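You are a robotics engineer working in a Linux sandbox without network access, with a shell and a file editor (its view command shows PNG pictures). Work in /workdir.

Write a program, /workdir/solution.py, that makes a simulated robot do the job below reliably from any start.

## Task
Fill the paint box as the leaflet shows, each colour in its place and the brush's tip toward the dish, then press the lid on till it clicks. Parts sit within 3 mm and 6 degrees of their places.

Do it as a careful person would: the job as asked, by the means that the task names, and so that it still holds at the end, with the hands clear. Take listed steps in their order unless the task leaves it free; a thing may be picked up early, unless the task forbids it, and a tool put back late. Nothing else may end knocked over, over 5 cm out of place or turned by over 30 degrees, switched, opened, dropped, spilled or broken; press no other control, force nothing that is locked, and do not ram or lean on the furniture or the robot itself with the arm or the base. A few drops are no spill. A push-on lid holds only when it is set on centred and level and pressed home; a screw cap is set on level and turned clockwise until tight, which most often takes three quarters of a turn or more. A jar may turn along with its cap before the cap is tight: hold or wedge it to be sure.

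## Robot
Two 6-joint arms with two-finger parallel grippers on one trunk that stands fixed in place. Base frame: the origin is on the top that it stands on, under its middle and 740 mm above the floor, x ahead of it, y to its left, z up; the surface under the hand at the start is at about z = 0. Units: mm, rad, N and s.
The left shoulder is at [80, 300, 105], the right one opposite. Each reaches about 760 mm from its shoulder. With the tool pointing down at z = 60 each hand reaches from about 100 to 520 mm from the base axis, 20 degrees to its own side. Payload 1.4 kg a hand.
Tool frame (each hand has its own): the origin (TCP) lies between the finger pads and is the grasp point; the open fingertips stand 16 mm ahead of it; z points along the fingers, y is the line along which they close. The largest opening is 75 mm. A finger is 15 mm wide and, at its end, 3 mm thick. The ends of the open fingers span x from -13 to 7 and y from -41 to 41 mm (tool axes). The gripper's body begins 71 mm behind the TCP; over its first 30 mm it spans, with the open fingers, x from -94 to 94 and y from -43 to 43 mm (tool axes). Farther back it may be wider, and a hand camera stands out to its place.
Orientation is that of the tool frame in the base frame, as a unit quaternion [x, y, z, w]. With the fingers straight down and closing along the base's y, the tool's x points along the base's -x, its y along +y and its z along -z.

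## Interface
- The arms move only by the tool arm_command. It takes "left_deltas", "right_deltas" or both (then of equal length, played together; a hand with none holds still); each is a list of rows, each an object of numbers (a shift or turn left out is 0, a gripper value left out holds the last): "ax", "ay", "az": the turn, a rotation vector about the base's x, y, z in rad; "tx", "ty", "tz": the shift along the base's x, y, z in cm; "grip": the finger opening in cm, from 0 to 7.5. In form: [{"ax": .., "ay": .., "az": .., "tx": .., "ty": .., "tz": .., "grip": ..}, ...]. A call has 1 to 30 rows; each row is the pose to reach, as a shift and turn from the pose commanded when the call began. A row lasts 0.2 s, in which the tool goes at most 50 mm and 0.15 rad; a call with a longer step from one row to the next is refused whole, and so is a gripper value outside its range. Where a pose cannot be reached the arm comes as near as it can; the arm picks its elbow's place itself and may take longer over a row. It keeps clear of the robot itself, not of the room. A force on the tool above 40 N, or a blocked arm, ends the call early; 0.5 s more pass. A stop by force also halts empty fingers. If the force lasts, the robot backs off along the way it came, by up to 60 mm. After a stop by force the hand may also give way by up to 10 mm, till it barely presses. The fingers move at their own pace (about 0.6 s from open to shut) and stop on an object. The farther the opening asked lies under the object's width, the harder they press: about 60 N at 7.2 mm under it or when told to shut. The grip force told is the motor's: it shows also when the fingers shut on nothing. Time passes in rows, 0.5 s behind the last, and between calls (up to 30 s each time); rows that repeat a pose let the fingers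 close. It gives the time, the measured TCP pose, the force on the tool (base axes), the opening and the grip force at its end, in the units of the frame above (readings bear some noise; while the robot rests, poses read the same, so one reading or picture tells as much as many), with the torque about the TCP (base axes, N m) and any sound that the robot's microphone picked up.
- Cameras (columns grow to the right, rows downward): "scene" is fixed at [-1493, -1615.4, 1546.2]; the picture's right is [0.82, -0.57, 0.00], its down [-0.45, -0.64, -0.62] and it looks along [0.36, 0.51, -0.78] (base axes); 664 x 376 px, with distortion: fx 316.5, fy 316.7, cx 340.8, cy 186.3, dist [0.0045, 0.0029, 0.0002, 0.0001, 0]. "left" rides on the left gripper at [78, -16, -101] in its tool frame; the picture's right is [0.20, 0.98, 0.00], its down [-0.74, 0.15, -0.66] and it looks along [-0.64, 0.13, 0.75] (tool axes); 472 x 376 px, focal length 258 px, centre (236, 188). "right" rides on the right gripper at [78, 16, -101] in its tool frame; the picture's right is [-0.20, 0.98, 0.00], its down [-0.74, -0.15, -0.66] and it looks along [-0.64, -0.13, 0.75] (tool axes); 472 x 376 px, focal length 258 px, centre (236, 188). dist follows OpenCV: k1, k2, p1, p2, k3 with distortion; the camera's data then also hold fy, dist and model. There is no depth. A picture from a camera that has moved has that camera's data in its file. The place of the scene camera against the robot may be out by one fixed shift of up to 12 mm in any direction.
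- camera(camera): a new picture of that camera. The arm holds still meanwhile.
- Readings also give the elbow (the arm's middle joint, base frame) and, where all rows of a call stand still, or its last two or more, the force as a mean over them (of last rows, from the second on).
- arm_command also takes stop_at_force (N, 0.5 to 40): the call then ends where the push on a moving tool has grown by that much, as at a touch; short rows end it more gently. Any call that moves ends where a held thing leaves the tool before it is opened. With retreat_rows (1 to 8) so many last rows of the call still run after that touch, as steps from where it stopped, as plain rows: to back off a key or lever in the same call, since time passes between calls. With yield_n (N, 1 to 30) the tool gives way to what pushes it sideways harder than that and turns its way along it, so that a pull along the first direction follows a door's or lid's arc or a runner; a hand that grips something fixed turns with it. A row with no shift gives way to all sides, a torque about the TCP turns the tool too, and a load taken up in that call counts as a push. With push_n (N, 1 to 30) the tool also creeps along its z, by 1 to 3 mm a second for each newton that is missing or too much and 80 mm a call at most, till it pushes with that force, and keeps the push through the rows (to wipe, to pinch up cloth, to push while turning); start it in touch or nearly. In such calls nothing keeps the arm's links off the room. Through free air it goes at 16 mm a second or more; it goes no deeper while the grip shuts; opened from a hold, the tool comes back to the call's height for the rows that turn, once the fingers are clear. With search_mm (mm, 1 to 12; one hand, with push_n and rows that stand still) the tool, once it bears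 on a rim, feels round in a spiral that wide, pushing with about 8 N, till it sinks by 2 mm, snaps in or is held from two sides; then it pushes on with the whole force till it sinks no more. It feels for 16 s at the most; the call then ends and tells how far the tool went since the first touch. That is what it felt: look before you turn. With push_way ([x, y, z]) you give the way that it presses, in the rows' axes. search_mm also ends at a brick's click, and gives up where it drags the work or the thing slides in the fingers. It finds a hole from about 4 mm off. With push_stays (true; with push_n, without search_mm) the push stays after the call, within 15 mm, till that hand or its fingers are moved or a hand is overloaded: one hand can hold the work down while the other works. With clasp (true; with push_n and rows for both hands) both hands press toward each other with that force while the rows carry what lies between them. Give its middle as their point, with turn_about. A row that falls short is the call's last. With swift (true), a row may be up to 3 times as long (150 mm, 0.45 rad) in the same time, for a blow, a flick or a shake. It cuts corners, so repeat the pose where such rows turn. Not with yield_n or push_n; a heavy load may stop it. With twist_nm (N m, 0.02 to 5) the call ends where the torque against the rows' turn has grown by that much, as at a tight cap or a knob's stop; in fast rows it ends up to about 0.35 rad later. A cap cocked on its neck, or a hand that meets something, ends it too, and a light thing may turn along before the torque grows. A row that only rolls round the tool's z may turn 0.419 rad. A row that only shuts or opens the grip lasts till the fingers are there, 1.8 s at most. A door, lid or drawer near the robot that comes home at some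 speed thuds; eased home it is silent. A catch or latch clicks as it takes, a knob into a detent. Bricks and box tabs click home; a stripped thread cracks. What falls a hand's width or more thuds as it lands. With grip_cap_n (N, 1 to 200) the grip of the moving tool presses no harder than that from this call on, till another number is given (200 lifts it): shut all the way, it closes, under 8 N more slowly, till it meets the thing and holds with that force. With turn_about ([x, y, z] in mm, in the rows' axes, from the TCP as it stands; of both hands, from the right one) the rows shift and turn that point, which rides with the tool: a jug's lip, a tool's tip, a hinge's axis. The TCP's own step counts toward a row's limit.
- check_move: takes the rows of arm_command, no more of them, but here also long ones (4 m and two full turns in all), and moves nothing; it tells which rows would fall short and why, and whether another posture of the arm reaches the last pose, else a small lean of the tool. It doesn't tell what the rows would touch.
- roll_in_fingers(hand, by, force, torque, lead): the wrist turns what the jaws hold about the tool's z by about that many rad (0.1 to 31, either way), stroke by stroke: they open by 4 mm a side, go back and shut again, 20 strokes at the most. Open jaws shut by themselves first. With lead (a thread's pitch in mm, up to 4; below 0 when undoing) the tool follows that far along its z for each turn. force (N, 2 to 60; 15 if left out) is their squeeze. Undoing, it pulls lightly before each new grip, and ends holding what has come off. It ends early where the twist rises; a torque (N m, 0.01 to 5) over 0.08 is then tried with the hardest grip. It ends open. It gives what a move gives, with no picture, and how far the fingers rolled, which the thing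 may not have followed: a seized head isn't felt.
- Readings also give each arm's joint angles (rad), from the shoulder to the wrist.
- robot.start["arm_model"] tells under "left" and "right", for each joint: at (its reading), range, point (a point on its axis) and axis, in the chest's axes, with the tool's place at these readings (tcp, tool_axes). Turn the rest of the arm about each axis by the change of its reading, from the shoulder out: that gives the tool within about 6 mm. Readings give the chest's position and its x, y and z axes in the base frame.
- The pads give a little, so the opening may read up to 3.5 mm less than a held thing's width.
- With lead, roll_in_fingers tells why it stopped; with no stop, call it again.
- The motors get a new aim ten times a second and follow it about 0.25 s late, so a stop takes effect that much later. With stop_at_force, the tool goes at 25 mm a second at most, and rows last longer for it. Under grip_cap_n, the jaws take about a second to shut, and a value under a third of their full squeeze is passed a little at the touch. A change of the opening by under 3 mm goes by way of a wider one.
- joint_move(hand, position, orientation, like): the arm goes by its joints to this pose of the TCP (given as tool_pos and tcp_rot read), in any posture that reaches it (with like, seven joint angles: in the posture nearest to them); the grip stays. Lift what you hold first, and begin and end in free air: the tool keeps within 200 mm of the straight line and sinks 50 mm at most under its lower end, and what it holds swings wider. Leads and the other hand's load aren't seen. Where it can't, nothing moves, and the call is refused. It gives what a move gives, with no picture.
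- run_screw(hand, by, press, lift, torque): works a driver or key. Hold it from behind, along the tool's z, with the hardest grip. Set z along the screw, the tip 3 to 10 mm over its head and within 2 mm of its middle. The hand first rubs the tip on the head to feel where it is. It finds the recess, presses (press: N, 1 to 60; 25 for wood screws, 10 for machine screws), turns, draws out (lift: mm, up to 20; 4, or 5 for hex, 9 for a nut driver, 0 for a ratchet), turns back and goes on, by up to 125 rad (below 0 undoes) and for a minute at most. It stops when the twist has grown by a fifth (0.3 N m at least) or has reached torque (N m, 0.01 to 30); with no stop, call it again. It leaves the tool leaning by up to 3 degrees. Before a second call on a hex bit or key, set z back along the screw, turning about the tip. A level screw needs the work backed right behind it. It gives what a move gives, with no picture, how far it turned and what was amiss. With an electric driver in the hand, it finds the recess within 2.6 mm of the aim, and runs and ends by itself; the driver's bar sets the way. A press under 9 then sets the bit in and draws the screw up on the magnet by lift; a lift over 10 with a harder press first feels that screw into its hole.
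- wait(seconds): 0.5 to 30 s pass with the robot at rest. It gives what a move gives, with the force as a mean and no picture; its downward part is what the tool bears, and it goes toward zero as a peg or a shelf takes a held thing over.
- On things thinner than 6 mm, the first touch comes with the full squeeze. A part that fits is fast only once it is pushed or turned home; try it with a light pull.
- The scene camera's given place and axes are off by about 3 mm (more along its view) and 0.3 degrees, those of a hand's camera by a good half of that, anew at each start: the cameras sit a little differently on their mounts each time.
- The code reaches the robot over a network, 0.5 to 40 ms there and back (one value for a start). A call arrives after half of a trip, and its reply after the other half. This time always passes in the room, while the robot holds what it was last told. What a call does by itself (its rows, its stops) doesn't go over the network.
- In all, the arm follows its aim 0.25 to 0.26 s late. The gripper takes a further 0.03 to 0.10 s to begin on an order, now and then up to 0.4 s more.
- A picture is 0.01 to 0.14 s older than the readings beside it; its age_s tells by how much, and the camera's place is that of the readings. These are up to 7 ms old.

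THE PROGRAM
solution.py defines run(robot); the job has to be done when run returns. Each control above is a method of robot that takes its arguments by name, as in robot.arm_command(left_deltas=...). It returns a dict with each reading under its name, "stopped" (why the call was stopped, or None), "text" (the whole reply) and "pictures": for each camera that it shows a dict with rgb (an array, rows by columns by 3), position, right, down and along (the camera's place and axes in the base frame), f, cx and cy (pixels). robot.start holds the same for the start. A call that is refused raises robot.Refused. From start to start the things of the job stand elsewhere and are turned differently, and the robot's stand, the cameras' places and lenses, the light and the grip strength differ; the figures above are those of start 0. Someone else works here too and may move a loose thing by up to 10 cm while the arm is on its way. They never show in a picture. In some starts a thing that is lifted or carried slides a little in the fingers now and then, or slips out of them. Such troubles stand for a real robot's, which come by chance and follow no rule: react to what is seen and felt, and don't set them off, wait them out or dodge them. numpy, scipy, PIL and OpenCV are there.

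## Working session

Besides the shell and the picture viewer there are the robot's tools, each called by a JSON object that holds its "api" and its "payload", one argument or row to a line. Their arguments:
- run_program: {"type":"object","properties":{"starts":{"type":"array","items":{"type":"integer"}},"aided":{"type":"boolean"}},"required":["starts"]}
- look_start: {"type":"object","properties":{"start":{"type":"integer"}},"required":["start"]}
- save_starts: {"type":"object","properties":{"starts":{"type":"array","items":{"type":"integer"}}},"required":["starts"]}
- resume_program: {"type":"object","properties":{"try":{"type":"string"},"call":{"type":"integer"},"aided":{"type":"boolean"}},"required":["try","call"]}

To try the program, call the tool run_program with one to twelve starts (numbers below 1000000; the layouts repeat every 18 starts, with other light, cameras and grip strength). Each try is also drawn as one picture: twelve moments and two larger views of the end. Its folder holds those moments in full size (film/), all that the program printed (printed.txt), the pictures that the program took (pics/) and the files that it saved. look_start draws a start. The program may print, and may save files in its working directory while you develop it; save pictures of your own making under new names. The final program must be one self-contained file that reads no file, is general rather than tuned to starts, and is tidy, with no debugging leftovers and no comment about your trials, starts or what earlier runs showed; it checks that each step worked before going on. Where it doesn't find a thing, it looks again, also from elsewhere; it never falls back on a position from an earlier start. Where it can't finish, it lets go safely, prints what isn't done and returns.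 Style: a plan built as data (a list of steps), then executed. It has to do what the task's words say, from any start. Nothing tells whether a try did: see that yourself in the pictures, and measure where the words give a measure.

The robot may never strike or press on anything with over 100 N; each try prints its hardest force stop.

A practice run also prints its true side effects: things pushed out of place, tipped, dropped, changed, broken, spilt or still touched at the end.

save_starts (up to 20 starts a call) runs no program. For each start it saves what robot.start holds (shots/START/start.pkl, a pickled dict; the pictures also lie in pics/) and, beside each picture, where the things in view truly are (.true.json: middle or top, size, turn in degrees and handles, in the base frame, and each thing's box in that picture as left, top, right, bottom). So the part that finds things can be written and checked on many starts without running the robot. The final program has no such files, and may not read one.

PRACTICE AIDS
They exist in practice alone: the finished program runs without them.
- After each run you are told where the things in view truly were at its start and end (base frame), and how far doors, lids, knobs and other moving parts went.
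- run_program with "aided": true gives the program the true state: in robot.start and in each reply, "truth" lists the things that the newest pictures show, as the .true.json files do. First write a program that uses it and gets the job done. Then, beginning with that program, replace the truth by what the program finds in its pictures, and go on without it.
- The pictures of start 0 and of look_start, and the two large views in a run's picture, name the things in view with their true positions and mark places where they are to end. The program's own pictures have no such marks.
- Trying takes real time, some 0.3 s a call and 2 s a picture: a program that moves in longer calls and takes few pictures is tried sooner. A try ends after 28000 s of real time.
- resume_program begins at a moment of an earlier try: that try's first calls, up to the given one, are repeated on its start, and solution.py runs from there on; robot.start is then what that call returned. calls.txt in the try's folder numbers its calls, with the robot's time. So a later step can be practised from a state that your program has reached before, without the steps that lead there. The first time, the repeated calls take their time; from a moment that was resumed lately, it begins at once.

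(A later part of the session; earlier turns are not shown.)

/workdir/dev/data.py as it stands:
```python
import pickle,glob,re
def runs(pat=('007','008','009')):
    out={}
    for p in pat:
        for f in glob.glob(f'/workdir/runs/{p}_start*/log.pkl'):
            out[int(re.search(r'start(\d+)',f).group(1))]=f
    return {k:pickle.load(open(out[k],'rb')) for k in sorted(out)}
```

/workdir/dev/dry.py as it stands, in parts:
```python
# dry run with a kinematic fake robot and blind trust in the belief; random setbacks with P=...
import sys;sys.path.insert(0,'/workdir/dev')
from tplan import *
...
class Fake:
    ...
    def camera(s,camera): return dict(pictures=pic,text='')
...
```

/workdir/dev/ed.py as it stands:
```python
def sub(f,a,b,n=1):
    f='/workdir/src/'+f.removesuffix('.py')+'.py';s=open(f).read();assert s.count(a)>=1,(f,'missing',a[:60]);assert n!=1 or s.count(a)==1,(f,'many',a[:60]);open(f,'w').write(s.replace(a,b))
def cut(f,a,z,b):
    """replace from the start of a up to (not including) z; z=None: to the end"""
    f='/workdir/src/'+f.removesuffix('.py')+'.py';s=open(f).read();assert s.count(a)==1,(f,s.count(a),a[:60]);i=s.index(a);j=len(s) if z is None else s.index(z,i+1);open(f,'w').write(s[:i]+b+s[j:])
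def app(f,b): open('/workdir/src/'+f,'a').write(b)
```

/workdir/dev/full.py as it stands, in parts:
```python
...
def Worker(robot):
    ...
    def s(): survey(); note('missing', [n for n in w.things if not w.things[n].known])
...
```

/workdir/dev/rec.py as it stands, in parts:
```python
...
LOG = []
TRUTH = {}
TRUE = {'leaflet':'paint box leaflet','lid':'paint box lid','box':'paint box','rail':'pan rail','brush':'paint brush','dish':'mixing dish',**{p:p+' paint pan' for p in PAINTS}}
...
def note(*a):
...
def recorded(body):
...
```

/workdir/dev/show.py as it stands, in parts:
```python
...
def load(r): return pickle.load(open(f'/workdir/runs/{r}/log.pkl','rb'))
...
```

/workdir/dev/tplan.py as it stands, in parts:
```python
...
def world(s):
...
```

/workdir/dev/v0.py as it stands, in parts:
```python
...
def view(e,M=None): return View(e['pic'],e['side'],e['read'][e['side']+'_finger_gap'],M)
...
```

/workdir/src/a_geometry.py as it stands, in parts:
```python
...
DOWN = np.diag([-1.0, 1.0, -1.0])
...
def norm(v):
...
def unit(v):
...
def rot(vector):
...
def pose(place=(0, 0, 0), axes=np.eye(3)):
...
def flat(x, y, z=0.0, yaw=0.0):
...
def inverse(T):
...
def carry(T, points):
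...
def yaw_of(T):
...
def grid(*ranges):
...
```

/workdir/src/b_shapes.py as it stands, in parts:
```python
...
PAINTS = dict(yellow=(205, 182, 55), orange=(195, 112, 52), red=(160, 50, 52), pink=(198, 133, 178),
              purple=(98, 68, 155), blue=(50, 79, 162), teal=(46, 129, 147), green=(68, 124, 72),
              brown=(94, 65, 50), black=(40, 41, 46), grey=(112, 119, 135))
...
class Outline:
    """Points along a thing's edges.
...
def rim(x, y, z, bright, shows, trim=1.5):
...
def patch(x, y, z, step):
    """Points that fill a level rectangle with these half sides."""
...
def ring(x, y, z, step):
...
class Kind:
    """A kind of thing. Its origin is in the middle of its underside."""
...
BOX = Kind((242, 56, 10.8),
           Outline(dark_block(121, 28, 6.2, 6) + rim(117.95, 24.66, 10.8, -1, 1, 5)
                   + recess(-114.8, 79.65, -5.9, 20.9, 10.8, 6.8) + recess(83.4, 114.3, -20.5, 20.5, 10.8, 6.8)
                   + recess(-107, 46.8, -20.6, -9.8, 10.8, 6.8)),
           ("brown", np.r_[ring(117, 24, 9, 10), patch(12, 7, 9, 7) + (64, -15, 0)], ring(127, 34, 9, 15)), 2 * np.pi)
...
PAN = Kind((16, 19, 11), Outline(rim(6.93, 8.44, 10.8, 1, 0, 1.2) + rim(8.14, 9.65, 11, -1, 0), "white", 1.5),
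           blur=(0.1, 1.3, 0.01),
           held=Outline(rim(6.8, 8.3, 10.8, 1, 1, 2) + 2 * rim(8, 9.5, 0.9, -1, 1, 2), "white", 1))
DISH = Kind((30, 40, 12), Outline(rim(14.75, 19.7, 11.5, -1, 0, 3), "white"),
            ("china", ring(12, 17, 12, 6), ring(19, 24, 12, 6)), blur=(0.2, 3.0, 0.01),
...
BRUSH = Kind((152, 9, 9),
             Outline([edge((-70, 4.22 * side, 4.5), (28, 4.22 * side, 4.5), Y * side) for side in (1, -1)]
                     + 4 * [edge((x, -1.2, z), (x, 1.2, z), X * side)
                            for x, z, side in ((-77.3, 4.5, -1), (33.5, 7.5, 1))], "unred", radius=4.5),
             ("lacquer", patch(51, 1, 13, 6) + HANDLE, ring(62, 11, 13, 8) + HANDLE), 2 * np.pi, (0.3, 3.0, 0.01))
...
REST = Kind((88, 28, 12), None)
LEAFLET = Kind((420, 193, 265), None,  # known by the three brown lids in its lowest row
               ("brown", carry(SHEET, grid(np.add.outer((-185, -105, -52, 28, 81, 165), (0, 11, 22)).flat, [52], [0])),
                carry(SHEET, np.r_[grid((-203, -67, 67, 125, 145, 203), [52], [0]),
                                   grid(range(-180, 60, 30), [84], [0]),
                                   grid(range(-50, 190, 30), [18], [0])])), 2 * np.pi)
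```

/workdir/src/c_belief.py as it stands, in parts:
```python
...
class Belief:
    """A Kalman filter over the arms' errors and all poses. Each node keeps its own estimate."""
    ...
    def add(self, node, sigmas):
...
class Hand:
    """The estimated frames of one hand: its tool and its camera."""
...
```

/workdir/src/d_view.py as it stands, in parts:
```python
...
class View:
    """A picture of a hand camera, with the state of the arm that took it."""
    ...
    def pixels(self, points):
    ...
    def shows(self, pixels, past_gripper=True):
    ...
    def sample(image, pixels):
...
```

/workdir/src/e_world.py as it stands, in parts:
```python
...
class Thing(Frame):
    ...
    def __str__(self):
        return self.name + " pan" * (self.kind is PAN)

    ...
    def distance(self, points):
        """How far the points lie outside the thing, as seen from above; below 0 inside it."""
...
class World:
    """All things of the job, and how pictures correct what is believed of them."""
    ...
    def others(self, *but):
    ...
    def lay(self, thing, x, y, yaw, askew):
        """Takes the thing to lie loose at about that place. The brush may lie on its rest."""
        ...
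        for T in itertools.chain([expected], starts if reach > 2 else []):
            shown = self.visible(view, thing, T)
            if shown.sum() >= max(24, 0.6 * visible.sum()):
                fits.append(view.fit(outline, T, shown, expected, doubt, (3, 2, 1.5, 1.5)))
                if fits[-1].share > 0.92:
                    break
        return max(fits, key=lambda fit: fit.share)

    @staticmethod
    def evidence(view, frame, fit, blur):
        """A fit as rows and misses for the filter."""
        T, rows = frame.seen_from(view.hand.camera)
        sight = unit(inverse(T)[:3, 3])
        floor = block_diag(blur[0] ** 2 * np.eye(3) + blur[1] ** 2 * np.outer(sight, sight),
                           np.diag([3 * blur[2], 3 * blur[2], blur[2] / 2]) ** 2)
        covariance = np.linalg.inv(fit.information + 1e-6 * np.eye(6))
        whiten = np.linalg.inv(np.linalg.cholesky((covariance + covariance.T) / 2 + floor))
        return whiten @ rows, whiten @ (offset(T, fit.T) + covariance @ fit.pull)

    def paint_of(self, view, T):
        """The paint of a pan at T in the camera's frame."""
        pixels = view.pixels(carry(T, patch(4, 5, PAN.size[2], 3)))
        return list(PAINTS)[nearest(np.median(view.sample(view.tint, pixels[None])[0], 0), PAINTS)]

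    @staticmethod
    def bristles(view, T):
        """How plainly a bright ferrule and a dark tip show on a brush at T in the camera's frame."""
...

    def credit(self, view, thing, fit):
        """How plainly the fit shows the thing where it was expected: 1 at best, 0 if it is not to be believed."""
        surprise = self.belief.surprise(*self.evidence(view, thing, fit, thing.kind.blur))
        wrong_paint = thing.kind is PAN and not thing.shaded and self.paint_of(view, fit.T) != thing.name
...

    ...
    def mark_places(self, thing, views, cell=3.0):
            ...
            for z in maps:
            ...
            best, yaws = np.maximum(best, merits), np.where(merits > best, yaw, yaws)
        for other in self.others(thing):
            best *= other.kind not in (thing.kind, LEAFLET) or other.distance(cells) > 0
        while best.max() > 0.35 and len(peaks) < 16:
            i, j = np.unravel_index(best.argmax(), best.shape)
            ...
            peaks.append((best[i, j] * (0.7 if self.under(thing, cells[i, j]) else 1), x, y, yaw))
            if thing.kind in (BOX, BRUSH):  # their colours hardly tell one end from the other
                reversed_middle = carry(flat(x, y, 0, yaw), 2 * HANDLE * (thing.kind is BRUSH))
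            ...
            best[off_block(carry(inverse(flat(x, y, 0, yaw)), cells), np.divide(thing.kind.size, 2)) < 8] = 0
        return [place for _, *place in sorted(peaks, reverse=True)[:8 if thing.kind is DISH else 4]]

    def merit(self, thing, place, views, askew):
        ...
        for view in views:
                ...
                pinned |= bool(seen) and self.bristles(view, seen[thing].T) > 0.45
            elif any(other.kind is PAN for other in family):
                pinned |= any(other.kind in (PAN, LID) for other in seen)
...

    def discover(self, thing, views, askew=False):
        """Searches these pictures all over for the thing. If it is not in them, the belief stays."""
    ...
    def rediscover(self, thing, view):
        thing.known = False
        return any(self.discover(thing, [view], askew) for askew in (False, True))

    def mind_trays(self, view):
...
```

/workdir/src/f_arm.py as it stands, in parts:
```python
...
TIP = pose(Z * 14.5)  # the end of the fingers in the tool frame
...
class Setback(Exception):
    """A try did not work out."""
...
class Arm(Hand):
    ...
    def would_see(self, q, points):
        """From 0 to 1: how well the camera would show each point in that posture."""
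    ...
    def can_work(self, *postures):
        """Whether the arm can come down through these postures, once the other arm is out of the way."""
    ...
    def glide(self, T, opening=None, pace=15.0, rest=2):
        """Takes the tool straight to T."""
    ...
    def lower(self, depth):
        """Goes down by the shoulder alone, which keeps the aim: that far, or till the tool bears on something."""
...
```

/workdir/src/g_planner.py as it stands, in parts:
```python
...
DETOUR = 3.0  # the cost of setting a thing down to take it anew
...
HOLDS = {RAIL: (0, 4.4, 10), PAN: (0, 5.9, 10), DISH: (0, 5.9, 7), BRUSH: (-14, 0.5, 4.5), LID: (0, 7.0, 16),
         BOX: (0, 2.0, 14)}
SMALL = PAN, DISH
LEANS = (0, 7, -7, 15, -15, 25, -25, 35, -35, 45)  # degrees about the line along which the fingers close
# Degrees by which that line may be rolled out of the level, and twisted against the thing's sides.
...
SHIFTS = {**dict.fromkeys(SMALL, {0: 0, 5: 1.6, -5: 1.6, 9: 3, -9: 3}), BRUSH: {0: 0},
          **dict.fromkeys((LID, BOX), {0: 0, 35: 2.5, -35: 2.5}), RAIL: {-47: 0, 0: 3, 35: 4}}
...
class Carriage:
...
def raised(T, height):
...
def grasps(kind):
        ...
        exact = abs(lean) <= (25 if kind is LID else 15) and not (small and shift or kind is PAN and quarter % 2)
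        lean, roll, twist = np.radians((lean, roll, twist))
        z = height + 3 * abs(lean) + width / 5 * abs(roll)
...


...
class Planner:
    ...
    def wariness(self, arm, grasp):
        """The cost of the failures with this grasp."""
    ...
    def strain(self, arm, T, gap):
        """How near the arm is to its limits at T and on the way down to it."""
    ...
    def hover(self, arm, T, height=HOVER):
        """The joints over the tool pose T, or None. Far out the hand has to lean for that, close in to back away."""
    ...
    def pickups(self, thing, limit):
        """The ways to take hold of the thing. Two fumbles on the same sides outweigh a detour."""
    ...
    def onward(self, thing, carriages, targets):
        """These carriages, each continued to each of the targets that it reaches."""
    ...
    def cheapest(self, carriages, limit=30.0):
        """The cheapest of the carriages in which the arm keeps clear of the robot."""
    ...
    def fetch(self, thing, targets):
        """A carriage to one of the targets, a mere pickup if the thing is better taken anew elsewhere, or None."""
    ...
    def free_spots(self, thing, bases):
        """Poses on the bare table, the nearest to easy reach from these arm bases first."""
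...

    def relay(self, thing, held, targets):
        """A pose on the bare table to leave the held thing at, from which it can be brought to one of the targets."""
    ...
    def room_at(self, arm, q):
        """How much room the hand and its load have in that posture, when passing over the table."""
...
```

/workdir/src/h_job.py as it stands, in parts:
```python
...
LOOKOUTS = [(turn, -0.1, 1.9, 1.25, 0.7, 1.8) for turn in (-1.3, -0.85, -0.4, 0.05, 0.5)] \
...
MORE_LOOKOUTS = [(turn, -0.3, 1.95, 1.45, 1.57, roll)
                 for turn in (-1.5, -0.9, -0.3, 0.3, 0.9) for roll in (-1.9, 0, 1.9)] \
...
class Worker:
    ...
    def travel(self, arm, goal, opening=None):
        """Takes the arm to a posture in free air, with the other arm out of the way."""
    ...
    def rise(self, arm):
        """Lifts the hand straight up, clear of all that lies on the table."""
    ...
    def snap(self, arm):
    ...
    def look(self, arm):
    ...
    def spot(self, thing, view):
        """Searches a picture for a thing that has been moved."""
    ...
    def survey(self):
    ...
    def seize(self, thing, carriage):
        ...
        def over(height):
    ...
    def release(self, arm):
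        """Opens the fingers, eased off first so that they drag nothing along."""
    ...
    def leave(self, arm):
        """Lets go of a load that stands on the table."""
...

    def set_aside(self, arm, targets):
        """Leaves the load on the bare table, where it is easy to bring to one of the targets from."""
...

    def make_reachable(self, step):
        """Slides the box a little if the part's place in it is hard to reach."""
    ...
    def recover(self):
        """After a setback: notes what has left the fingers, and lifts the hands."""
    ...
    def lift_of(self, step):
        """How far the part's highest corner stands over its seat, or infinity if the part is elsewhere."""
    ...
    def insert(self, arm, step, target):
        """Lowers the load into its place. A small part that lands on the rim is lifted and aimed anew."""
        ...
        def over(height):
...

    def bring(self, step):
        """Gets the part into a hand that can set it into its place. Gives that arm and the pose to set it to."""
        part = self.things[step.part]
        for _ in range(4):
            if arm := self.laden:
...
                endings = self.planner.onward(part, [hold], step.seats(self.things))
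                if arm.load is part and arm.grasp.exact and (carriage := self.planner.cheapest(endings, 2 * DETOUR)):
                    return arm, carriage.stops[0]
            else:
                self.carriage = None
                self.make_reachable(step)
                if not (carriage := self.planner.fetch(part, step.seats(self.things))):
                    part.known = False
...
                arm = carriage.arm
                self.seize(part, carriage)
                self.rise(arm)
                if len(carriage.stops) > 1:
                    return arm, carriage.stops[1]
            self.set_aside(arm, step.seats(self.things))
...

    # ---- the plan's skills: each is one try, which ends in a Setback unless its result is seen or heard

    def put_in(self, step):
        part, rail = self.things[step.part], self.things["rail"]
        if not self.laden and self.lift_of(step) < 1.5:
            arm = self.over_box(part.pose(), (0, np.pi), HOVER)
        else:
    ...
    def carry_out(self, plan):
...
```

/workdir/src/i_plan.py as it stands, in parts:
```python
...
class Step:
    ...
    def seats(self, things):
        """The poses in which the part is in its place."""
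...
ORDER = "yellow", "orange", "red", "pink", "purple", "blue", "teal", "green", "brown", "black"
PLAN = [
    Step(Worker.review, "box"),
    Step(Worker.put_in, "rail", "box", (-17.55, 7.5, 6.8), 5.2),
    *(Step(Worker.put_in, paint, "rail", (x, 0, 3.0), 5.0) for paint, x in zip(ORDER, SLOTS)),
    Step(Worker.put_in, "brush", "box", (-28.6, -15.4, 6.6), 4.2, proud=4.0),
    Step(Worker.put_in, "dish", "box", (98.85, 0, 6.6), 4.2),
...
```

View /tmp/a.png

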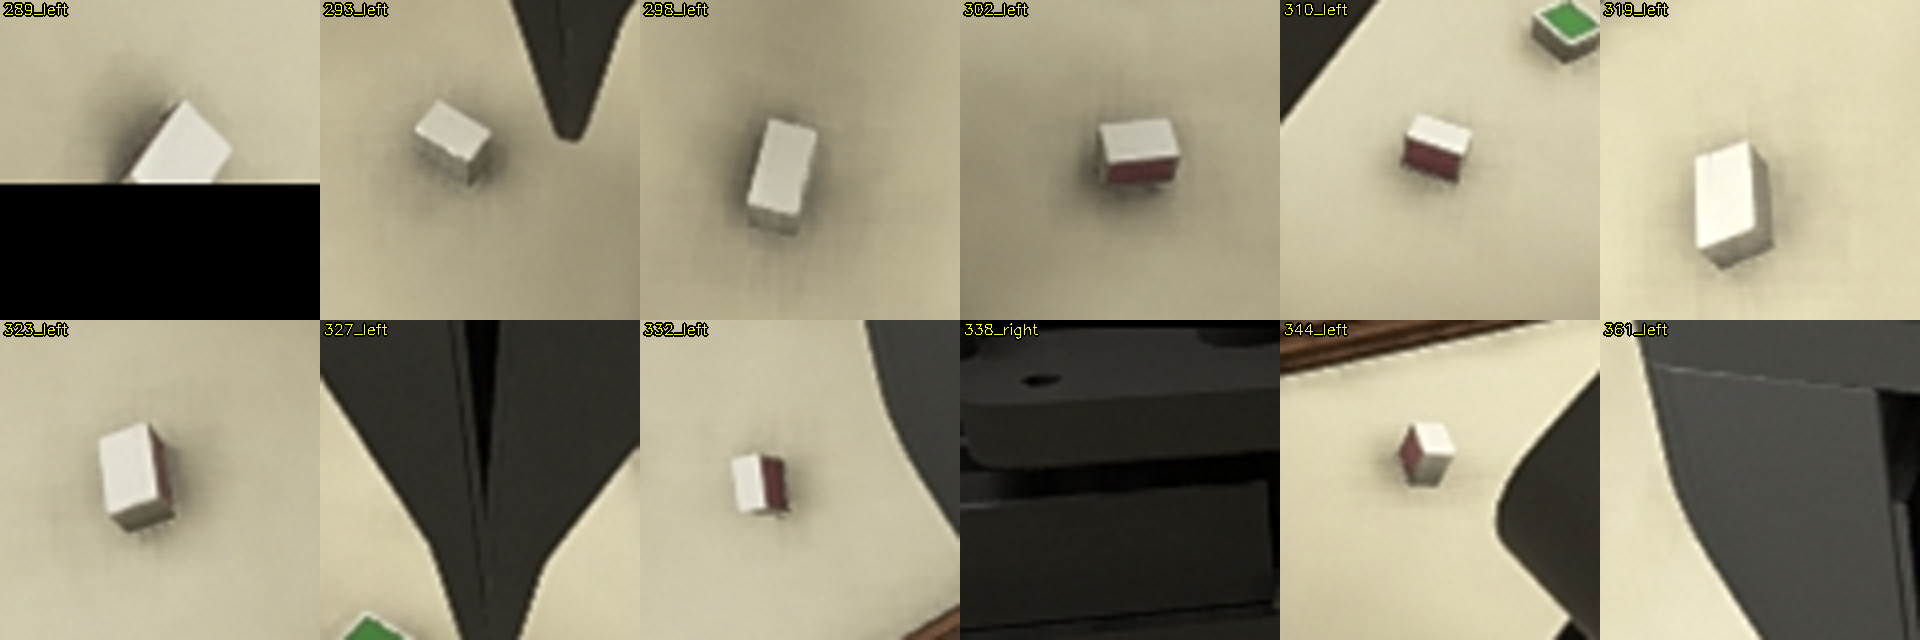

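```bash
cd /workdir && cp -r src /tmp/src_041 && cat > /tmp/e.py <<'E'
import sys,re;sys.path.insert(0,'/workdir/dev')
from ed import *
sub('b_shapes','''DISH = Kind(''','''# A pan that has fallen on its side or on its end, with the paint toward +x, or on its face.
TUMBLED = [Kind((2 * x, 2 * y, z), Outline(rim(x, y, z, -1, 0), "white", 1.2),
                ("china", patch(x - 2.5, y - 2.5, z, 3), ring(x + 3, y + 3, z, 4)), blur=(0.2, 3.0, 0.02))
           for x, y, z in ((5.5, 9.5, 16), (5.5, 8, 19), (8, 9.5, 11))]
FACE_DOWN = TUMBLED[2]
DISH = Kind(''')
sub('e_world','''" pan" * (self.kind is PAN)''','''" pan" * (self.name in PAINTS)''')
sub('e_world','''    def credit(self''','''    @staticmethod
    def tumbled(view, kind, T):
        """Whether a pan at T in the camera's frame shows a white top, and its paint on the side where it should be."""
        x, _, z = kind.size
        sight = unit(inverse(T)[:3, 3])[0]
        faces = np.array([grid((-3, 0, 3), (-4, 0, 4), [z]), grid([np.sign(sight) * x / 2], (-4, 0, 4), (7, 8, 9))])
        top, side = np.median(view.sample(view.tint, view.pixels(carry(T, faces))), 1)
        painted = np.ptp(side) > 0.35 * side.max() or side.max() < 0.2 * top.max()
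        return top.min() > 150 and (kind is FACE_DOWN or abs(sight) > 0.3 and painted == (sight > 0))

    def credit(self''')
sub('e_world','''        for other in self.others(thing):
            best *= other.kind not in (thing.kind, LEAFLET) or other.distance(cells) > 0
''','''        alike = (PAN, DISH, BRUSH, REST, LEAFLET) if thing.kind in TUMBLED else (thing.kind, LEAFLET)
        for other in self.others(thing):
            best *= other.kind not in alike or other.distance(cells) > 0
''')
sub('e_world','if thing.kind in (BOX, BRUSH):  #','if thing.kind in (BOX, BRUSH, *TUMBLED):  #')
sub('e_world','[:8 if thing.kind is DISH else 4]','[:8 if colour == "china" else 4]')
sub('e_world','''            elif any(other.kind is PAN for other in family):''','''            elif thing.kind in TUMBLED:
                pinned |= bool(seen) and seen[thing].share > 0.85 and self.tumbled(view, thing.kind, seen[thing].T)
            elif any(other.kind is PAN for other in family):''')
sub('e_world','''        thing.known = False
        return any(self.discover(thing, [view], askew) for askew in (False, True))
''','''        """Searches a picture for a thing that may lie askew by now, or a pan that may have tumbled."""
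        thing.known = False
        for thing.kind in [PAN, *TUMBLED] if thing.name in PAINTS else [thing.kind]:
            if self.discover(thing, [view]) or thing.kind not in TUMBLED and self.discover(thing, [view], askew=True):
                break
        return thing.known
''')
sub('g_planner','''         BOX: (0, 2.0, 14)}
SMALL = PAN, DISH
''','''         BOX: (0, 2.0, 14), **dict.fromkeys(TUMBLED, (0, 5.0, 10))}
SMALL = PAN, DISH, *TUMBLED
TIPPING = np.radians(70)  # a tumbled pan that is set down tilted by this much sinks onto its next side
''')
sub('g_planner','''        lean, roll, twist = np.radians''','''        if kind in TUMBLED:
            exact = abs(lean) >= 25 and not (shift or roll or twist or quarter % 2)
        lean, roll, twist = np.radians''')
sub('g_planner','''    def relay(self''','''    def tippings(self, pan):
        """Poses on the bare table in which the tumbled pan stands on an edge, about to tip toward upright."""
        base = min((arm.chain.points[0] for arm in self.arms), key=lambda base: norm(base - pan.pose()[:3, 3]))
        tilted = pose(axes=rot(-Y * TIPPING)) @ pose(X * pan.kind.size[0] / 2)
        return [spot @ tilted for spots in self.free_spots(pan, [base]) for spot in spots]

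    def relay(self''')
cut('h_job','    def set_aside','    def make_reachable','''    def set_down(self, arm, spot):
        self.travel(arm, self.planner.hover(arm, spot @ arm.grasp.T))
        self.look(arm)
        arm.glide(raised(spot @ arm.grasp.T, 3), pace=10)
        arm.lower(5)

    def set_aside(self, arm, targets):
        """Leaves the load on the bare table, where it is easy to bring to one of the targets from."""
        self.set_down(arm, self.planner.relay(arm.load, Carriage(arm, arm.grasp, 0, [], 0), targets))
        self.leave(arm)

    def tip_over(self, arm, spot):
        """Leaves a tumbled pan on its next side."""
        pan = arm.load
        self.set_down(arm, spot)
        self.release(arm)
        if not self.spot(pan, self.snap(arm)) or pan.kind in TUMBLED:
            raise Setback(f"the {pan} is not seen upright yet")

''')
cut('h_job','    def bring','    # ---- the plan','''    def bring(self, step):
        """Gets the part into a hand that can set it into its place, or tip it over. Gives the arm and that pose."""
        part = self.things[step.part]

        def targets():
            return self.planner.tippings(part) if part.kind in TUMBLED else step.seats(self.things)

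        for _ in range(4):
            if arm := self.laden:
                hold = Carriage(arm, arm.grasp, 0, [], DETOUR * self.planner.wariness(arm, arm.grasp))
                endings = self.planner.onward(part, [hold], targets())
                if arm.load is part and arm.grasp.exact and (carriage := self.planner.cheapest(endings, 2 * DETOUR)):
                    return arm, carriage.stops[0]
            else:
                self.carriage = None
                if part.kind not in TUMBLED:
                    self.make_reachable(step)
                if not (carriage := self.planner.fetch(part, targets())):
                    part.known = False
                    raise Setback(f"the {part} or its place is out of reach")
                arm = carriage.arm
                self.seize(part, carriage)
                self.rise(arm)
                if len(carriage.stops) > 1:
                    return arm, carriage.stops[1]
            self.set_aside(arm, targets())
        raise Setback(f"no hand gets a good hold of the {part}")

''')
sub('h_job','''        if not self.laden and self.lift_of(step) < 1.5:''','''        if part.kind in TUMBLED:
            self.tip_over(*self.bring(step))
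        if not self.laden and self.lift_of(step) < 1.5:''')
E
python3 /tmp/e.py && cat dev/dry.py && cat > /tmp/t5.py <<'E'
import sys;sys.path.insert(0,'/workdir/dev')
from lib import *
import glob,json
d=pickle.load(open('/workdir/runs/039_start87/log.pkl','rb'))
for f in sorted(glob.glob('/workdir/runs/041_start1041/pics/*.png'))[-24:]:
    c=json.load(open(f[:-3]+'json'));side='left' if 'left' in f else 'right'
    B=Belief();h=Hand(B,d['start'],side);W=World(B);h.gap=0
    cam=pose(c['position'],Rotation.from_matrix(np.array([c['right'],c['down'],c['along']]).T).as_matrix())
    h.tool.T=inverse(h.linkage.T)@cam@inverse(h.camera.T);B.P*=0.1;h.place=lambda *a:None
    v=View(dict(c,rgb=cv2.imread(f)[...,::-1]),h);t=W.things['pink'];t0=time.time()
    px=v.pixels(carry(inverse(cam),np.array([208,252,16.])))
    r=W.rediscover(t,v)
    print(f[-14:],bool(v.shows(px)),r and (t.kind.size,t.T[:3,3].round(),round(np.degrees(yaw_of(t.T)))),f'{time.time()-t0:.1f}s')
E
python3 /tmp/t5.py
```

```text
# dry run with a kinematic fake robot and blind trust in the belief; random setbacks with P=...
import sys;sys.path.insert(0,'/workdir/dev')
from tplan import *
import lib,random
P=float(os.environ.get('P',0));pic=d['start']['pictures']
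class Fake:
    class Refused(Exception): pass
    start=d['start']
    def __init__(s): s.n=0
    def camera(s,camera): return dict(pictures=pic,text='')
    def joint_move(s,**k): pass
    def check_move(s,**k): return dict(text='every row is in reach')
    def arm_command(s,**k):
        s.n+=1;(key,rows),=k.items();a=s.w.arms[key[0]=='r'];o=a.chain.reach(a.command)[0];q=a.command;gap=a.gap
        for r in rows:
            T=pose(o[:3,3]+10*np.array([r['tx'],r['ty'],r['tz']]),rot([r['ax'],r['ay'],r['az']])@o[:3,:3]);n=a.chain.solve(T,q,-.1);q=q if n is None else n
            if 'grip' in r: gap=r['grip']*10+5*(sys._getframe(3).f_code.co_name=='seize' and sys._getframe(2).f_code.co_name=='grip' and r['grip']*10<gap)
        q=q-np.clip(q-a.q,a.lead(q,-np.ones(6)),a.lead(q,np.ones(6)));T=a.chain.reach(q)[0];stop=None
        if a.load and random.random()<P/5: gap=0;stop='slip'
        return {a.side+'_joint angles':np.insert(q,2,0),a.side+'_tool_pos':T[:3,3],a.side+'_tcp_rot':Rotation.from_matrix(T[:3,:3]).as_quat(),a.side+'_finger_gap':gap,a.side+'_wrist_force':[0,0,0],'stopped':stop,'text':'heard: snap' if sys._getframe(2).f_code.co_name=='press' else ''}
def dry(s):
    random.seed(s);F=Fake();src=world(s);t0=time.time()
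    def make(robot):
        w=F.w=Worker(robot);W=w.world
        W.sight_fingers=W.calibrate=lambda v:None;W.take_in=lambda v:[t for t in W.others() if random.random()>P]
        def disc(t,*a,**k):
            if not src.things[t.name].known: return False
            t.assume(None,src.things[t.name].T,np.ones(6)*.01);t.known=True;return True
        W.discover=disc;return w
    lib.Worker=make;lib.run(F);lib.Worker=Worker;print(s,F.n,'calls',round(time.time()-t0),'s',flush=True)
pmap(dry,[int(a) for a in sys.argv[1:]])
s/289_left.png True ((11.0, 19.0, 16), array([465., 202.,   0.]), -178) 0.3s
s/293_left.png True ((11.0, 19.0, 16), array([202., 253.,  -0.]), 74) 0.3s
s/298_left.png True ((11.0, 16, 19), array([456., 381.,   0.]), -1) 0.4s
s/302_left.png True ((11.0, 19.0, 16), array([204., 250.,  -0.]), -104) 0.3s
s/306_left.png False ((11.0, 19.0, 16), array([456., 186.,  -0.]), 175) 0.3s
s/310_left.png True ((11.0, 19.0, 16), array([208., 248.,  -0.]), 73) 0.3s
s/315_left.png False False 0.8s
s/319_left.png True ((16, 19.0, 11), array([445., 195.,  -0.]), -4) 0.8s
s/323_left.png True False 0.8s
s/327_left.png False ((11.0, 19.0, 16), array([454., 223.,  -0.]), -6) 0.3s
s/332_left.png True ((11.0, 19.0, 16), array([205., 236.,   0.]), 77) 0.3s
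/338_right.png False False 0.3s
s/344_left.png True ((11.0, 19.0, 16), array([223., 248.,  -0.]), -108) 0.2s
s/349_left.png False False 0.8s
/355_right.png False False 0.6s
s/361_left.png False ((11.0, 19.0, 16), array([628., 253.,  -0.]), -9) 0.4s
/368_right.png False False 0.9s
s/374_left.png True ((11.0, 19.0, 16), array([212., 245.,   0.]), 78) 0.3s
/380_right.png False False 0.9s
s/387_left.png True ((11.0, 19.0, 16), array([214., 229.,  -0.]), 77) 0.2s
/393_right.png True False 0.6s
s/399_left.png True ((16, 19.0, 11), array([454., 150.,  -0.]), 175) 0.8s
/406_right.png True False 0.8s
s/412_left.png True False 0.8s
```

```bash
cd /workdir && cat > dev/tumble.py <<'E'
# tumbles three pans on purpose, looks at them from all round, then (RECOVER) puts them in
WIDE = Kind((19, 16, 11), Outline(rim(9.5, 8, 11, -1, 0), "white", 1.2), blur=(0.2, 3.0, 0.02))
HOLDS[WIDE] = HOLDS[FACE_DOWN]; SHIFTS[WIDE] = SHIFTS[PAN]; SMALL = (*SMALL, WIDE)
def tru(t): x = TRUTH.get(TRUE[t.name]); return x and (x['centre'], x['yaw'], x['tilt'])
def flip(w, t, kind, nxt, turn=0):
    st = next(s for s in PLAN if s.part == t.name)
    t.kind = kind; w.world.lay(t, *t.T[:2, 3], yaw_of(t.T) + turn, False)
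    arm, spot = w.bring(st)
    w.set_down(arm, spot); w.release(arm)
    x, _, z = kind.size
    U = t.T @ pose((-x / 2, 0, z / 2), rot(Y * np.pi / 2))
    t.kind = nxt; w.world.lay(t, *U[:2, 3], yaw_of(U), False)
    note('FLIPPED', t.name, t in w.look(arm), nxt.size, t.T[:3, 3].round(), round(np.degrees(yaw_of(t.T))), tru(t))
def body(robot):
    w = Worker(robot); w.survey(); P = w.planner
    pans = sorted((w.things[n] for n in ORDER if w.things[n].known), key=lambda t: abs(norm(t.T[:2, 3] - (80, 300)) - 290))[:5]
    k = int(robot.start['left_tool_pos'][2] * 10) % 5; pans = (pans * 2)[k:k + 3]
    TUMBLED.append(WIDE); made = {}
    for t, seq in zip(pans, ([(FACE_DOWN, TUMBLED[0])], [(WIDE, TUMBLED[1], np.pi / 2)], [(FACE_DOWN, TUMBLED[0]), (TUMBLED[0], FACE_DOWN)])):
        try:
            w.spot = lambda *a: False
            for a in seq: flip(w, t, *a)
            made[t.name] = (TUMBLED.index(t.kind), t.T @ flat(0, 0, 0, np.pi))
        except Setback as e:
            note('FLIP !', t.name, e, tru(t)); w.recover()
            with suppress(Setback):
                if w.laden: w.set_aside(w.laden, [])
    TUMBLED.pop(); del w.spot
    LOG[-1]['made'] = made
    if not RECOVER:
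        arm = w.arms[0]
        for q in np.array(LOOKOUTS + MORE_LOOKOUTS):
            if P.room_at(arm, q) > 5 and arm.would_see(q, np.array([t.T[:3, 3] for t in pans])).sum() > 0.7 and arm.can_work(q):
                w.travel(arm, q, 0); w.look(arm)
        return
    w.survey = lambda: None
    PLAN[:] = [s for s in PLAN[:-2] if s.part in ('box', 'rail', *[t.name for t in pans])]
    put = w.bring; todo = set(pans)
    def bring(st):
        t = w.things[st.part]
        if t in todo: todo.remove(t); t.known = False; t.kind = PAN; raise Setback('FORGOT')
        return put(st)
    w.bring = bring
    try: w.carry_out(PLAN)
    except Defeat as e: print('DEFEAT', e)
RECOVER = False
run = recorded(body)
E
python3 dev/build.py dev/rec.py dev/full.py dev/tumble.py
```

```text
2187 lines
```

{"api": "run_program", "payload": {
  "starts": [1028,5,1041],
  "aided": true
}}

```text
start 1028: the program ran to its end; ended at 646 s after 428 calls; force stops 0; side effects: none; picture: runs/042_start1028/film.png
truly, at the start (base frame, mm): paint box middle [234.0, 186.0, 5.0], turned 6.0 degrees; pan rail middle [500.0, 357.0, 4.0], turned -89.0 degrees; mixing dish middle [380.0, 107.0, 6.0], turned -72.0 degrees; paint brush middle [421.0, 332.0, 13.0], turned -90.0 degrees; paint box lid middle [468.0, 88.0, 10.0], turned 80.0 degrees; brush rest middle [421.0, 354.0, 6.0], turned -90.0 degrees; grey paint pan middle [326.0, 340.0, 10.0], turned -83.0 degrees; paint pan tray middle [299.0, 390.0, 6.0], turned -90.0 degrees; paint pan tray middle [299.0, -100.0, 6.0], turned -90.0 degrees; paint box leaflet middle [634.0, 92.0, 133.0], turned -91.0 degrees
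truly, at the end (base frame, mm): paint box middle [234.0, 186.0, 5.0], turned 6.0 degrees; orange paint pan middle [224.0, 28.0, 6.0], turned 155.0 degrees; pink paint pan middle [272.0, -251.0, 6.0], turned -103.0 degrees; purple paint pan middle [196.0, -242.0, 6.0], turned -165.0 degrees; green paint pan middle [161.0, -3.0, 6.0], turned 89.0 degrees; brown paint pan middle [160.0, -136.0, 6.0], turned -39.0 degrees; black paint pan middle [272.0, 120.0, 6.0], turned 179.0 degrees; mixing dish middle [380.0, 107.0, 6.0], turned -72.0 degrees; paint box lid middle [468.0, 88.0, 10.0], turned 80.0 degrees; paint pan tray middle [299.0, -100.0, 6.0], turned -90.0 degrees; paint pan tray middle [299.0, 390.0, 6.0], turned -90.0 degrees; paint box leaflet middle [634.0, 92.0, 133.0], turned -91.0 degrees
calls 428 pics 88 cpu 141

start 5: the program ran to its end; ended at 638 s after 436 calls; force stops 0; side effects: none; picture: runs/042_start5/film.png
truly, at the start (base frame, mm): paint box middle [294.0, 145.0, 5.0], turned -90.0 degrees; pan rail middle [381.0, 187.0, 4.0], turned -91.0 degrees; yellow paint pan middle [385.0, 511.0, 6.0], turned 148.0 degrees; purple paint pan middle [502.0, -104.0, 6.0], turned -95.0 degrees; black paint pan middle [427.0, 297.0, 6.0], turned 170.0 degrees; paint brush middle [432.0, 400.0, 13.0], turned -75.0 degrees; paint box lid middle [466.0, 135.0, 10.0], turned -83.0 degrees; grey paint pan middle [326.0, 340.0, 10.0], turned -83.0 degrees; brush rest middle [426.0, 421.0, 6.0], turned -75.0 degrees; paint pan tray middle [299.0, 390.0, 6.0], turned -90.0 degrees; paint pan tray middle [299.0, -100.0, 6.0], turned -90.0 degrees; paint box leaflet middle [650.0, 256.0, 133.0], turned -91.0 degrees
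truly, at the end (base frame, mm): paint box middle [294.0, 145.0, 5.0], turned -90.0 degrees; pan rail middle [381.0, 187.0, 4.0], turned -91.0 degrees; pink paint pan middle [157.0, -35.0, 6.0], turned 89.0 degrees; purple paint pan middle [502.0, -104.0, 6.0], turned -95.0 degrees; teal paint pan middle [209.0, 57.0, 6.0], turned -2.0 degrees; green paint pan middle [378.0, 25.0, 6.0], turned 95.0 degrees; brown paint pan middle [172.0, 21.0, 6.0], turned -155.0 degrees; mixing dish middle [214.0, 123.0, 6.0], turned 155.0 degrees; paint box lid middle [466.0, 135.0, 10.0], turned -83.0 degrees; paint pan tray middle [299.0, -100.0, 6.0], turned -90.0 degrees; paint pan tray middle [299.0, 390.0, 6.0], turned -90.0 degrees
calls 436 pics 89 cpu 125

start 1041: the program ran to its end; ended at 596 s after 421 calls; force stops 0; side effects: none; picture: runs/042_start1041/film.png
truly, at the start (base frame, mm): paint box middle [310.0, 226.0, 5.0], turned -88.0 degrees; pan rail middle [379.0, 260.0, 4.0], turned -90.0 degrees; blue paint pan middle [406.0, 350.0, 6.0], turned 160.0 degrees; teal paint pan middle [424.0, 523.0, 6.0], turned 173.0 degrees; mixing dish middle [462.0, -57.0, 6.0], turned 157.0 degrees; paint brush middle [473.0, 410.0, 13.0], turned -82.0 degrees; paint box lid middle [450.0, 185.0, 10.0], turned -97.0 degrees; brush rest middle [470.0, 432.0, 6.0], turned -82.0 degrees; paint box leaflet middle [617.0, 198.0, 133.0], turned -89.0 degrees; paint pan tray middle [187.0, 499.0, 6.0], turned -75.0 degrees; paint pan tray middle [272.0, -26.0, 6.0], turned -71.0 degrees
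truly, at the end (base frame, mm): paint box middle [310.0, 226.0, 5.0], turned -88.0 degrees; pan rail middle [379.0, 260.0, 4.0], turned -90.0 degrees; pink paint pan middle [241.0, 164.0, 6.0], turned 4.0 degrees; purple paint pan middle [249.0, 104.0, 6.0], turned -149.0 degrees; brown paint pan middle [393.0, -5.0, 6.0], turned 34.0 degrees; mixing dish middle [462.0, -57.0, 6.0], turned 157.0 degrees; paint box lid middle [450.0, 185.0, 10.0], turned -97.0 degrees; paint pan tray middle [272.0, -26.0, 6.0], turned -71.0 degrees
calls 421 pics 89 cpu 126
```

```bash
cd /workdir && for r in runs/042*; do echo $r; cut -c1-150 $r/notes.txt | grep -v "head pan"; done
```

```text
runs/042_start1028
61 missing ['blue']
63 pick teal left RELAY cost 0.0 grasp 0.0 16 32.0 [299. 266.   0.]
87 aside [230. 187.  -0.]
89 pick teal left RELAY cost 0.0 grasp 0.0 16 32.0 [337. 271.   0.]
111 aside [230. 187.  -0.]
113 pick teal left RELAY cost 0.0 grasp 0.0 16 32.0 [338. 271.   0.]
135 aside [230. 187.  -0.]
137 pick teal left RELAY cost 0.0 grasp 0.0 16 32.0 [337. 271.   0.]
160 aside [230. 187.  -0.]
160 FLIP ! teal no hand gets a good hold of the teal pan ([341.0, 267.0, 6.0], -121.0, 0)
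160 SETBACK no hand gets a good hold of the teal pan
164 pick green left RELAY cost 0.0 grasp 0.0 16 32.0 [120.  96.   0.]
185 aside [230. 188.  -0.]
187 pick green right RELAY cost 0.0 grasp 0.0 19 35.0 [160.  43.   0.]
216 aside [230. 188.  -0.]
218 pick green left RELAY cost 0.0 grasp 0.0 19 35.0 [159.  -1.   0.]
250 aside [230. 188.  -0.]
252 pick green right RELAY cost 0.0 grasp 0.0 19 35.0 [159.  42.   0.]
277 aside [230. 188.  -0.]
277 FLIP ! green no hand gets a good hold of the green pan ([161.0, -3.0, 6.0], 89.0, 0)
277 SETBACK no hand gets a good hold of the green pan
281 pick black left RELAY cost 0.0 grasp 0.0 16 32.0 [249. 267.   0.]
307 aside [230. 188.  -0.]
309 pick black left RELAY cost 0.0 grasp 0.0 16 32.0 [268. 123.   0.]
333 aside [230. 188.  -0.]
335 pick black left RELAY cost 0.0 grasp 0.0 16 32.0 [268. 124.   0.]
357 aside [230. 188.  -0.]
359 pick black left RELAY cost 0.0 grasp 0.0 16 32.0 [268. 123.   0.]
385 aside [230. 188.  -0.]
385 FLIP ! black no hand gets a good hold of the black pan ([272.0, 120.0, 6.0], 179.0, 0)
385 SETBACK no hand gets a good hold of the black pan
runs/042_start1041
61 missing []
63 pick blue left RELAY cost 1.8 grasp 1.6 19.0 31.0 [410. 345.   0.]
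85 aside [312. 222.  -0.]
87 pick blue left RELAY cost 0.0 grasp 0.0 16 32.0 [317. 399.   0.]
114 aside [312. 221.  -0.]
116 pick blue left RELAY cost 0.0 grasp 0.0 16 32.0 [318. 400.   0.]
138 aside [312. 221.  -0.]
140 pick blue left RELAY cost 0.0 grasp 0.0 16 32.0 [316. 399.   0.]
163 aside [312. 221.  -0.]
163 FLIP ! blue no hand gets a good hold of the blue pan ([312.0, 403.0, 6.0], -89.0, 0)
163 SETBACK no hand gets a good hold of the blue pan
167 pick yellow left RELAY cost 0.0 grasp 0.0 16 32.0 [334. 522.   0.]
196 aside [312. 221.  -0.]
198 pick yellow left RELAY cost 0.0 grasp 0.0 16 32.0 [317. 448.   0.]
221 aside [312. 221.  -0.]
223 pick yellow left RELAY cost 0.0 grasp 0.0 16 32.0 [316. 447.   0.]
246 aside [312. 221.  -0.]
248 pick yellow left RELAY cost 0.0 grasp 0.0 16 32.0 [318. 448.   0.]
270 aside [312. 221.  -0.]
270 FLIP ! yellow no hand gets a good hold of the yellow pan ([312.0, 452.0, 6.0], -179.0, 0)
270 SETBACK no hand gets a good hold of the yellow pan
274 pick purple left RELAY cost 0.0 grasp 0.0 16 32.0 [300.  20.   4.]
299 aside [312. 221.  -0.]
301 pick purple left RELAY cost 0.0 grasp 0.0 19.0 35.0 [247. 103.   0.]
322 aside [312. 221.  -0.]
324 pick purple left RELAY cost 0.0 grasp 0.0 19.0 35.0 [249. 101.   0.]
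347 aside [312. 221.  -0.]
349 pick purple left RELAY cost 0.0 grasp 0.0 19.0 35.0 [248. 103.   0.]
373 aside [312. 221.  -0.]
373 FLIP ! purple no hand gets a good hold of the purple pan ([249.0, 104.0, 6.0], -149.0, 0)
373 SETBACK no hand gets a good hold of the purple pan
runs/042_start5
61 missing []
63 pick teal left RELAY cost 0.0 grasp 0.0 19.0 35.0 [345. 176.   0.]
85 aside [293. 153.  -0.]
87 pick teal left RELAY cost 0.0 grasp 0.0 19.0 35.0 [208.  62.   0.]
116 aside [293. 153.  -0.]
118 pick teal right RELAY cost 0.0 grasp 0.0 16 32.0 [208.  62.   0.]
146 aside [293. 153.  -0.]
148 pick teal left RELAY cost 0.0 grasp 0.0 16 32.0 [188. -22.   0.]
174 aside [293. 153.  -0.]
174 FLIP ! teal no hand gets a good hold of the teal pan ([209.0, 57.0, 6.0], -2.0, 0)
174 SETBACK no hand gets a good hold of the teal pan
178 pick pink right RELAY cost 0.0 grasp 0.0 19 35.0 [115. -25.   0.]
202 aside [293. 153.  -0.]
204 pick pink right RELAY cost 0.0 grasp 0.0 19 35.0 [209.  -1.   0.]
228 aside [293. 153.  -0.]
230 pick pink left RELAY cost 0.0 grasp 0.0 19 35.0 [189. -21.   0.]
255 aside [293. 153.  -0.]
257 pick pink right RELAY cost 0.0 grasp 0.0 19 35.0 [150.  72.   0.]
282 aside [293. 153.  -0.]
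282 FLIP ! pink no hand gets a good hold of the pink pan ([157.0, -35.0, 6.0], 89.0, 0)
282 SETBACK no hand gets a good hold of the pink pan
286 pick black left RELAY cost 0.0 grasp 0.0 16 32.0 [423. 309.   0.]
312 aside [293. 153.  -0.]
314 pick black left RELAY cost 0.0 grasp 0.0 16 32.0 [218. 530.   0.]
336 aside [293. 153.  -0.]
338 pick black left RELAY cost 0.0 grasp 0.0 16 32.0 [217. 526.   0.]
363 aside [293. 153.  -0.]
365 pick black left RELAY cost 0.0 grasp 0.0 16 32.0 [217. 529.   0.]
389 aside [293. 153.  -0.]
389 FLIP ! black no hand gets a good hold of the black pan ([227.0, 519.0, 6.0], 179.0, 0)
389 SETBACK no hand gets a good hold of the black pan
```

```bash
cd /workdir && cat dev/tplan.py | head -30; cat > /tmp/t6.py <<'E'
import sys;sys.path.insert(0,'/workdir/dev')
from lib import *
d=pickle.load(open('/workdir/runs/039_start87/log.pkl','rb'))
class F:
    start=d['start']
    class Refused(Exception): pass
    def check_move(s,**k): return dict(text='')
w=Worker(F());P=w.planner;a=w.arms[0];print(a.chain.low,a.chain.high)
for r in (180,230,280,330,380,450):
  for lean in (-35,-25,25,35,45):
    print(r,f'{lean:4}',' '.join(f"{P.strain(a,flat(80+r,300,7,y)@pose(axes=rot(-Y*np.radians(lean))@DOWN)@inverse(TIP),30):4.1f}" for y in np.radians(np.arange(-150,181,30))))
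E
python3 /tmp/t6.py
```

```text
# offline: cheapest pickups per part from the true layouts (no self-collision check)
import sys;sys.path.insert(0,'/workdir/dev')
from show import *
LAY=pickle.load(open('/workdir/dev/lay.pkl','rb'));d=load('013_start1')
class R: start=d['start']
def world(s):
    w=Worker(R);L=LAY[s]
    for a in w.arms: a.hindrance=lambda *q:""
    for n,t in w.things.items():
        k=TRUE.get(n,'brush rest')
        if k in L: t.T=tpose(L[k]);t.known=True
    return w
def one(s):
    w=world(s);txt=f"{s} box {w.box.T[:2,3].round()} {np.degrees(yaw_of(w.box.T)):.0f}:"
    for st in PLAN:
        t=w.things[st.part]
        if st.skill is not Worker.put_in: continue
        if not t.known: txt+=f' ?{t.name}';continue
        try:
            c=w.planner.fetch(t,st.seats(w.things));r=w.planner.opening(c.arm,t,c.grasp)[0]
            if c.cost>2.5 or r>1: txt+=f" {t.name}({t.T[0,3]:.0f},{t.T[1,3]:.0f},{t.T[2,3]:.0f}) {c.arm.side[0]}{'' if len(c.stops)>1 else '*'} {c.cost:.1f}/g{c.grasp.cost:.1f}/r{r:.1f};"
            elif len(c.stops)==1: txt+=' *'
        except Setback as e: txt+=f' [{e}]'
        t.assume(w.things[st.holder],flat(*st.seat),np.ones(6))
    return txt
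if __name__=='__main__': print('\n'.join(pmap(one,range(18))))
[-2.58 -1.54  0.03 -1.54  0.03 -2.06] [3.02 2.06 3.05 1.54 3.11 2.06]
180  -35  inf  0.0  0.0  0.0  0.6  1.2  0.6  0.0  0.0  0.0  inf  inf
180  -25  inf  0.0  0.0  0.0  0.0  0.0  0.0  0.0  0.0  0.0  inf  inf
180   25  inf  inf  0.0  0.0  6.4  inf  0.0  0.0  0.0  inf  inf  inf
180   35  inf  inf  inf  0.0  4.6  inf  0.0  0.0  inf  inf  inf  inf
180   45  inf  inf  inf  0.0  7.7 15.2  0.5  0.0  inf  inf  inf  inf
230  -35  inf  0.0  0.0  0.0  inf  inf  inf  0.0  0.0  0.0  inf  inf
230  -25  inf  0.0  0.0  0.0  0.0  0.6  0.0  0.0  0.0  0.0  inf  inf
230   25  inf  inf  0.0  0.0  0.0  0.0  0.0  0.0  0.0  inf  inf  inf
230   35  inf  inf  1.0  0.0  0.0  0.0  0.0  0.0  1.0  inf  inf  inf
230   45  inf  inf  inf  0.0  0.0  0.4  0.0  0.0  inf  inf  inf  inf
280  -35  inf  0.0  0.0  1.0  inf  inf  inf  1.0  0.0  0.0  inf  inf
280  -25  inf  0.0  0.0  0.0  1.5  inf  1.5  0.0  0.0  0.0  inf  inf
280   25  inf  inf  0.0  0.0  0.0  0.0  0.0  0.0  0.0  inf  inf  inf
280   35  inf  inf  0.4  0.0  0.0  0.0  0.0  0.0  0.4  inf  inf  inf
280   45  inf  inf  inf  0.0  0.0  0.0  0.0  0.0  inf  inf  inf  inf
330  -35  inf  0.0  0.0  inf  inf  inf  inf  inf  0.0  0.0  inf  inf
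330  -25  inf  0.0  0.0  0.7  inf  inf  inf  0.7  0.0  0.0  inf  inf
330   25  inf  inf  0.0  0.0  0.0  0.0  0.0  0.0  0.0  inf  inf  inf
330   35  inf  inf  0.0  0.0  0.0  0.0  0.0  0.0  0.0  inf  inf  inf
330   45  inf  inf  1.6  0.0  0.0  0.0  0.0  0.0  1.6  inf  inf  inf
380  -35  inf  0.0  0.0  inf  inf  inf  inf  inf  0.0  0.0  inf  inf
380  -25  inf  0.3  0.0  inf  inf  inf  inf  inf  0.0  0.3  inf  inf
380   25  inf  inf  0.0  0.0  0.0  0.0  0.0  0.0  0.0  inf  inf  inf
380   35  inf  inf  0.0  0.0  0.0  0.0  0.0  0.0  0.0  inf  inf  inf
380   45  inf  inf  1.1  0.0  0.0  0.0  0.0  0.0  1.1  inf  inf  inf
450  -35  inf  0.5  1.7  inf  inf  inf  inf  inf  1.7  0.5  inf  inf
450  -25  inf  0.9  0.7  inf  inf  inf  inf  inf  0.7  0.9  inf  inf
450   25  inf  inf  0.4  0.0  0.0  0.0  0.0  0.0  0.4  inf  inf  inf
450   35  inf  inf  1.2  0.0  0.0  0.0  0.0  0.0  1.2  inf  inf  inf
450   45  inf  inf  inf  0.0  0.0  0.0  0.0  0.0  inf  inf  inf  inf
```

```bash
cd /workdir && cat > /tmp/t6.py <<'E'
import sys;sys.path.insert(0,'/workdir/dev')
from tplan import *
w=world(15);P=w.planner;t=w.things['blue'];t.kind=FACE_DOWN;t.T=flat(317,399,0,np.pi/2)
def lean(T): return round(-np.degrees(np.arcsin(T[2,0])))
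t0=time.time();tg=P.tippings(t);E=sorted(P.endings(t,tg),key=lambda c:c.cost);print(len(tg),len(E),time.time()-t0)
seen=set()
for c in E:
    if c.grasp not in seen: seen.add(c.grasp);print(round(c.cost,1),lean(c.grasp.T),lean(c.stops[0]@c.grasp.T),c.stops[0][:3,3].round())
for c in sorted(P.pickups(t,30),key=lambda c:c.cost):
    if c.grasp.exact: print('pick',round(c.cost,1),lean(c.grasp.T))
E
python3 /tmp/t6.py
```

```text
60 193 3.082322120666504
2.5 -25 45 [321. 402.   8.]
3.5 35 -35 [320. 403.   8.]
3.5 -35 35 [323. 400.   8.]
4.5 45 -25 [320. 403.   8.]
12.8 25 -45 [320. 403.   8.]
111.3 25 85 [321. 402.   8.]
132.5 35 75 [321. 402.   8.]
150.6 45 65 [321. 402.   8.]
pick 2.5 25
pick 2.5 -25
pick 2.5 -25
pick 3.5 35
pick 8.8 -35
pick 9.6 -35
pick 11.0 45
```

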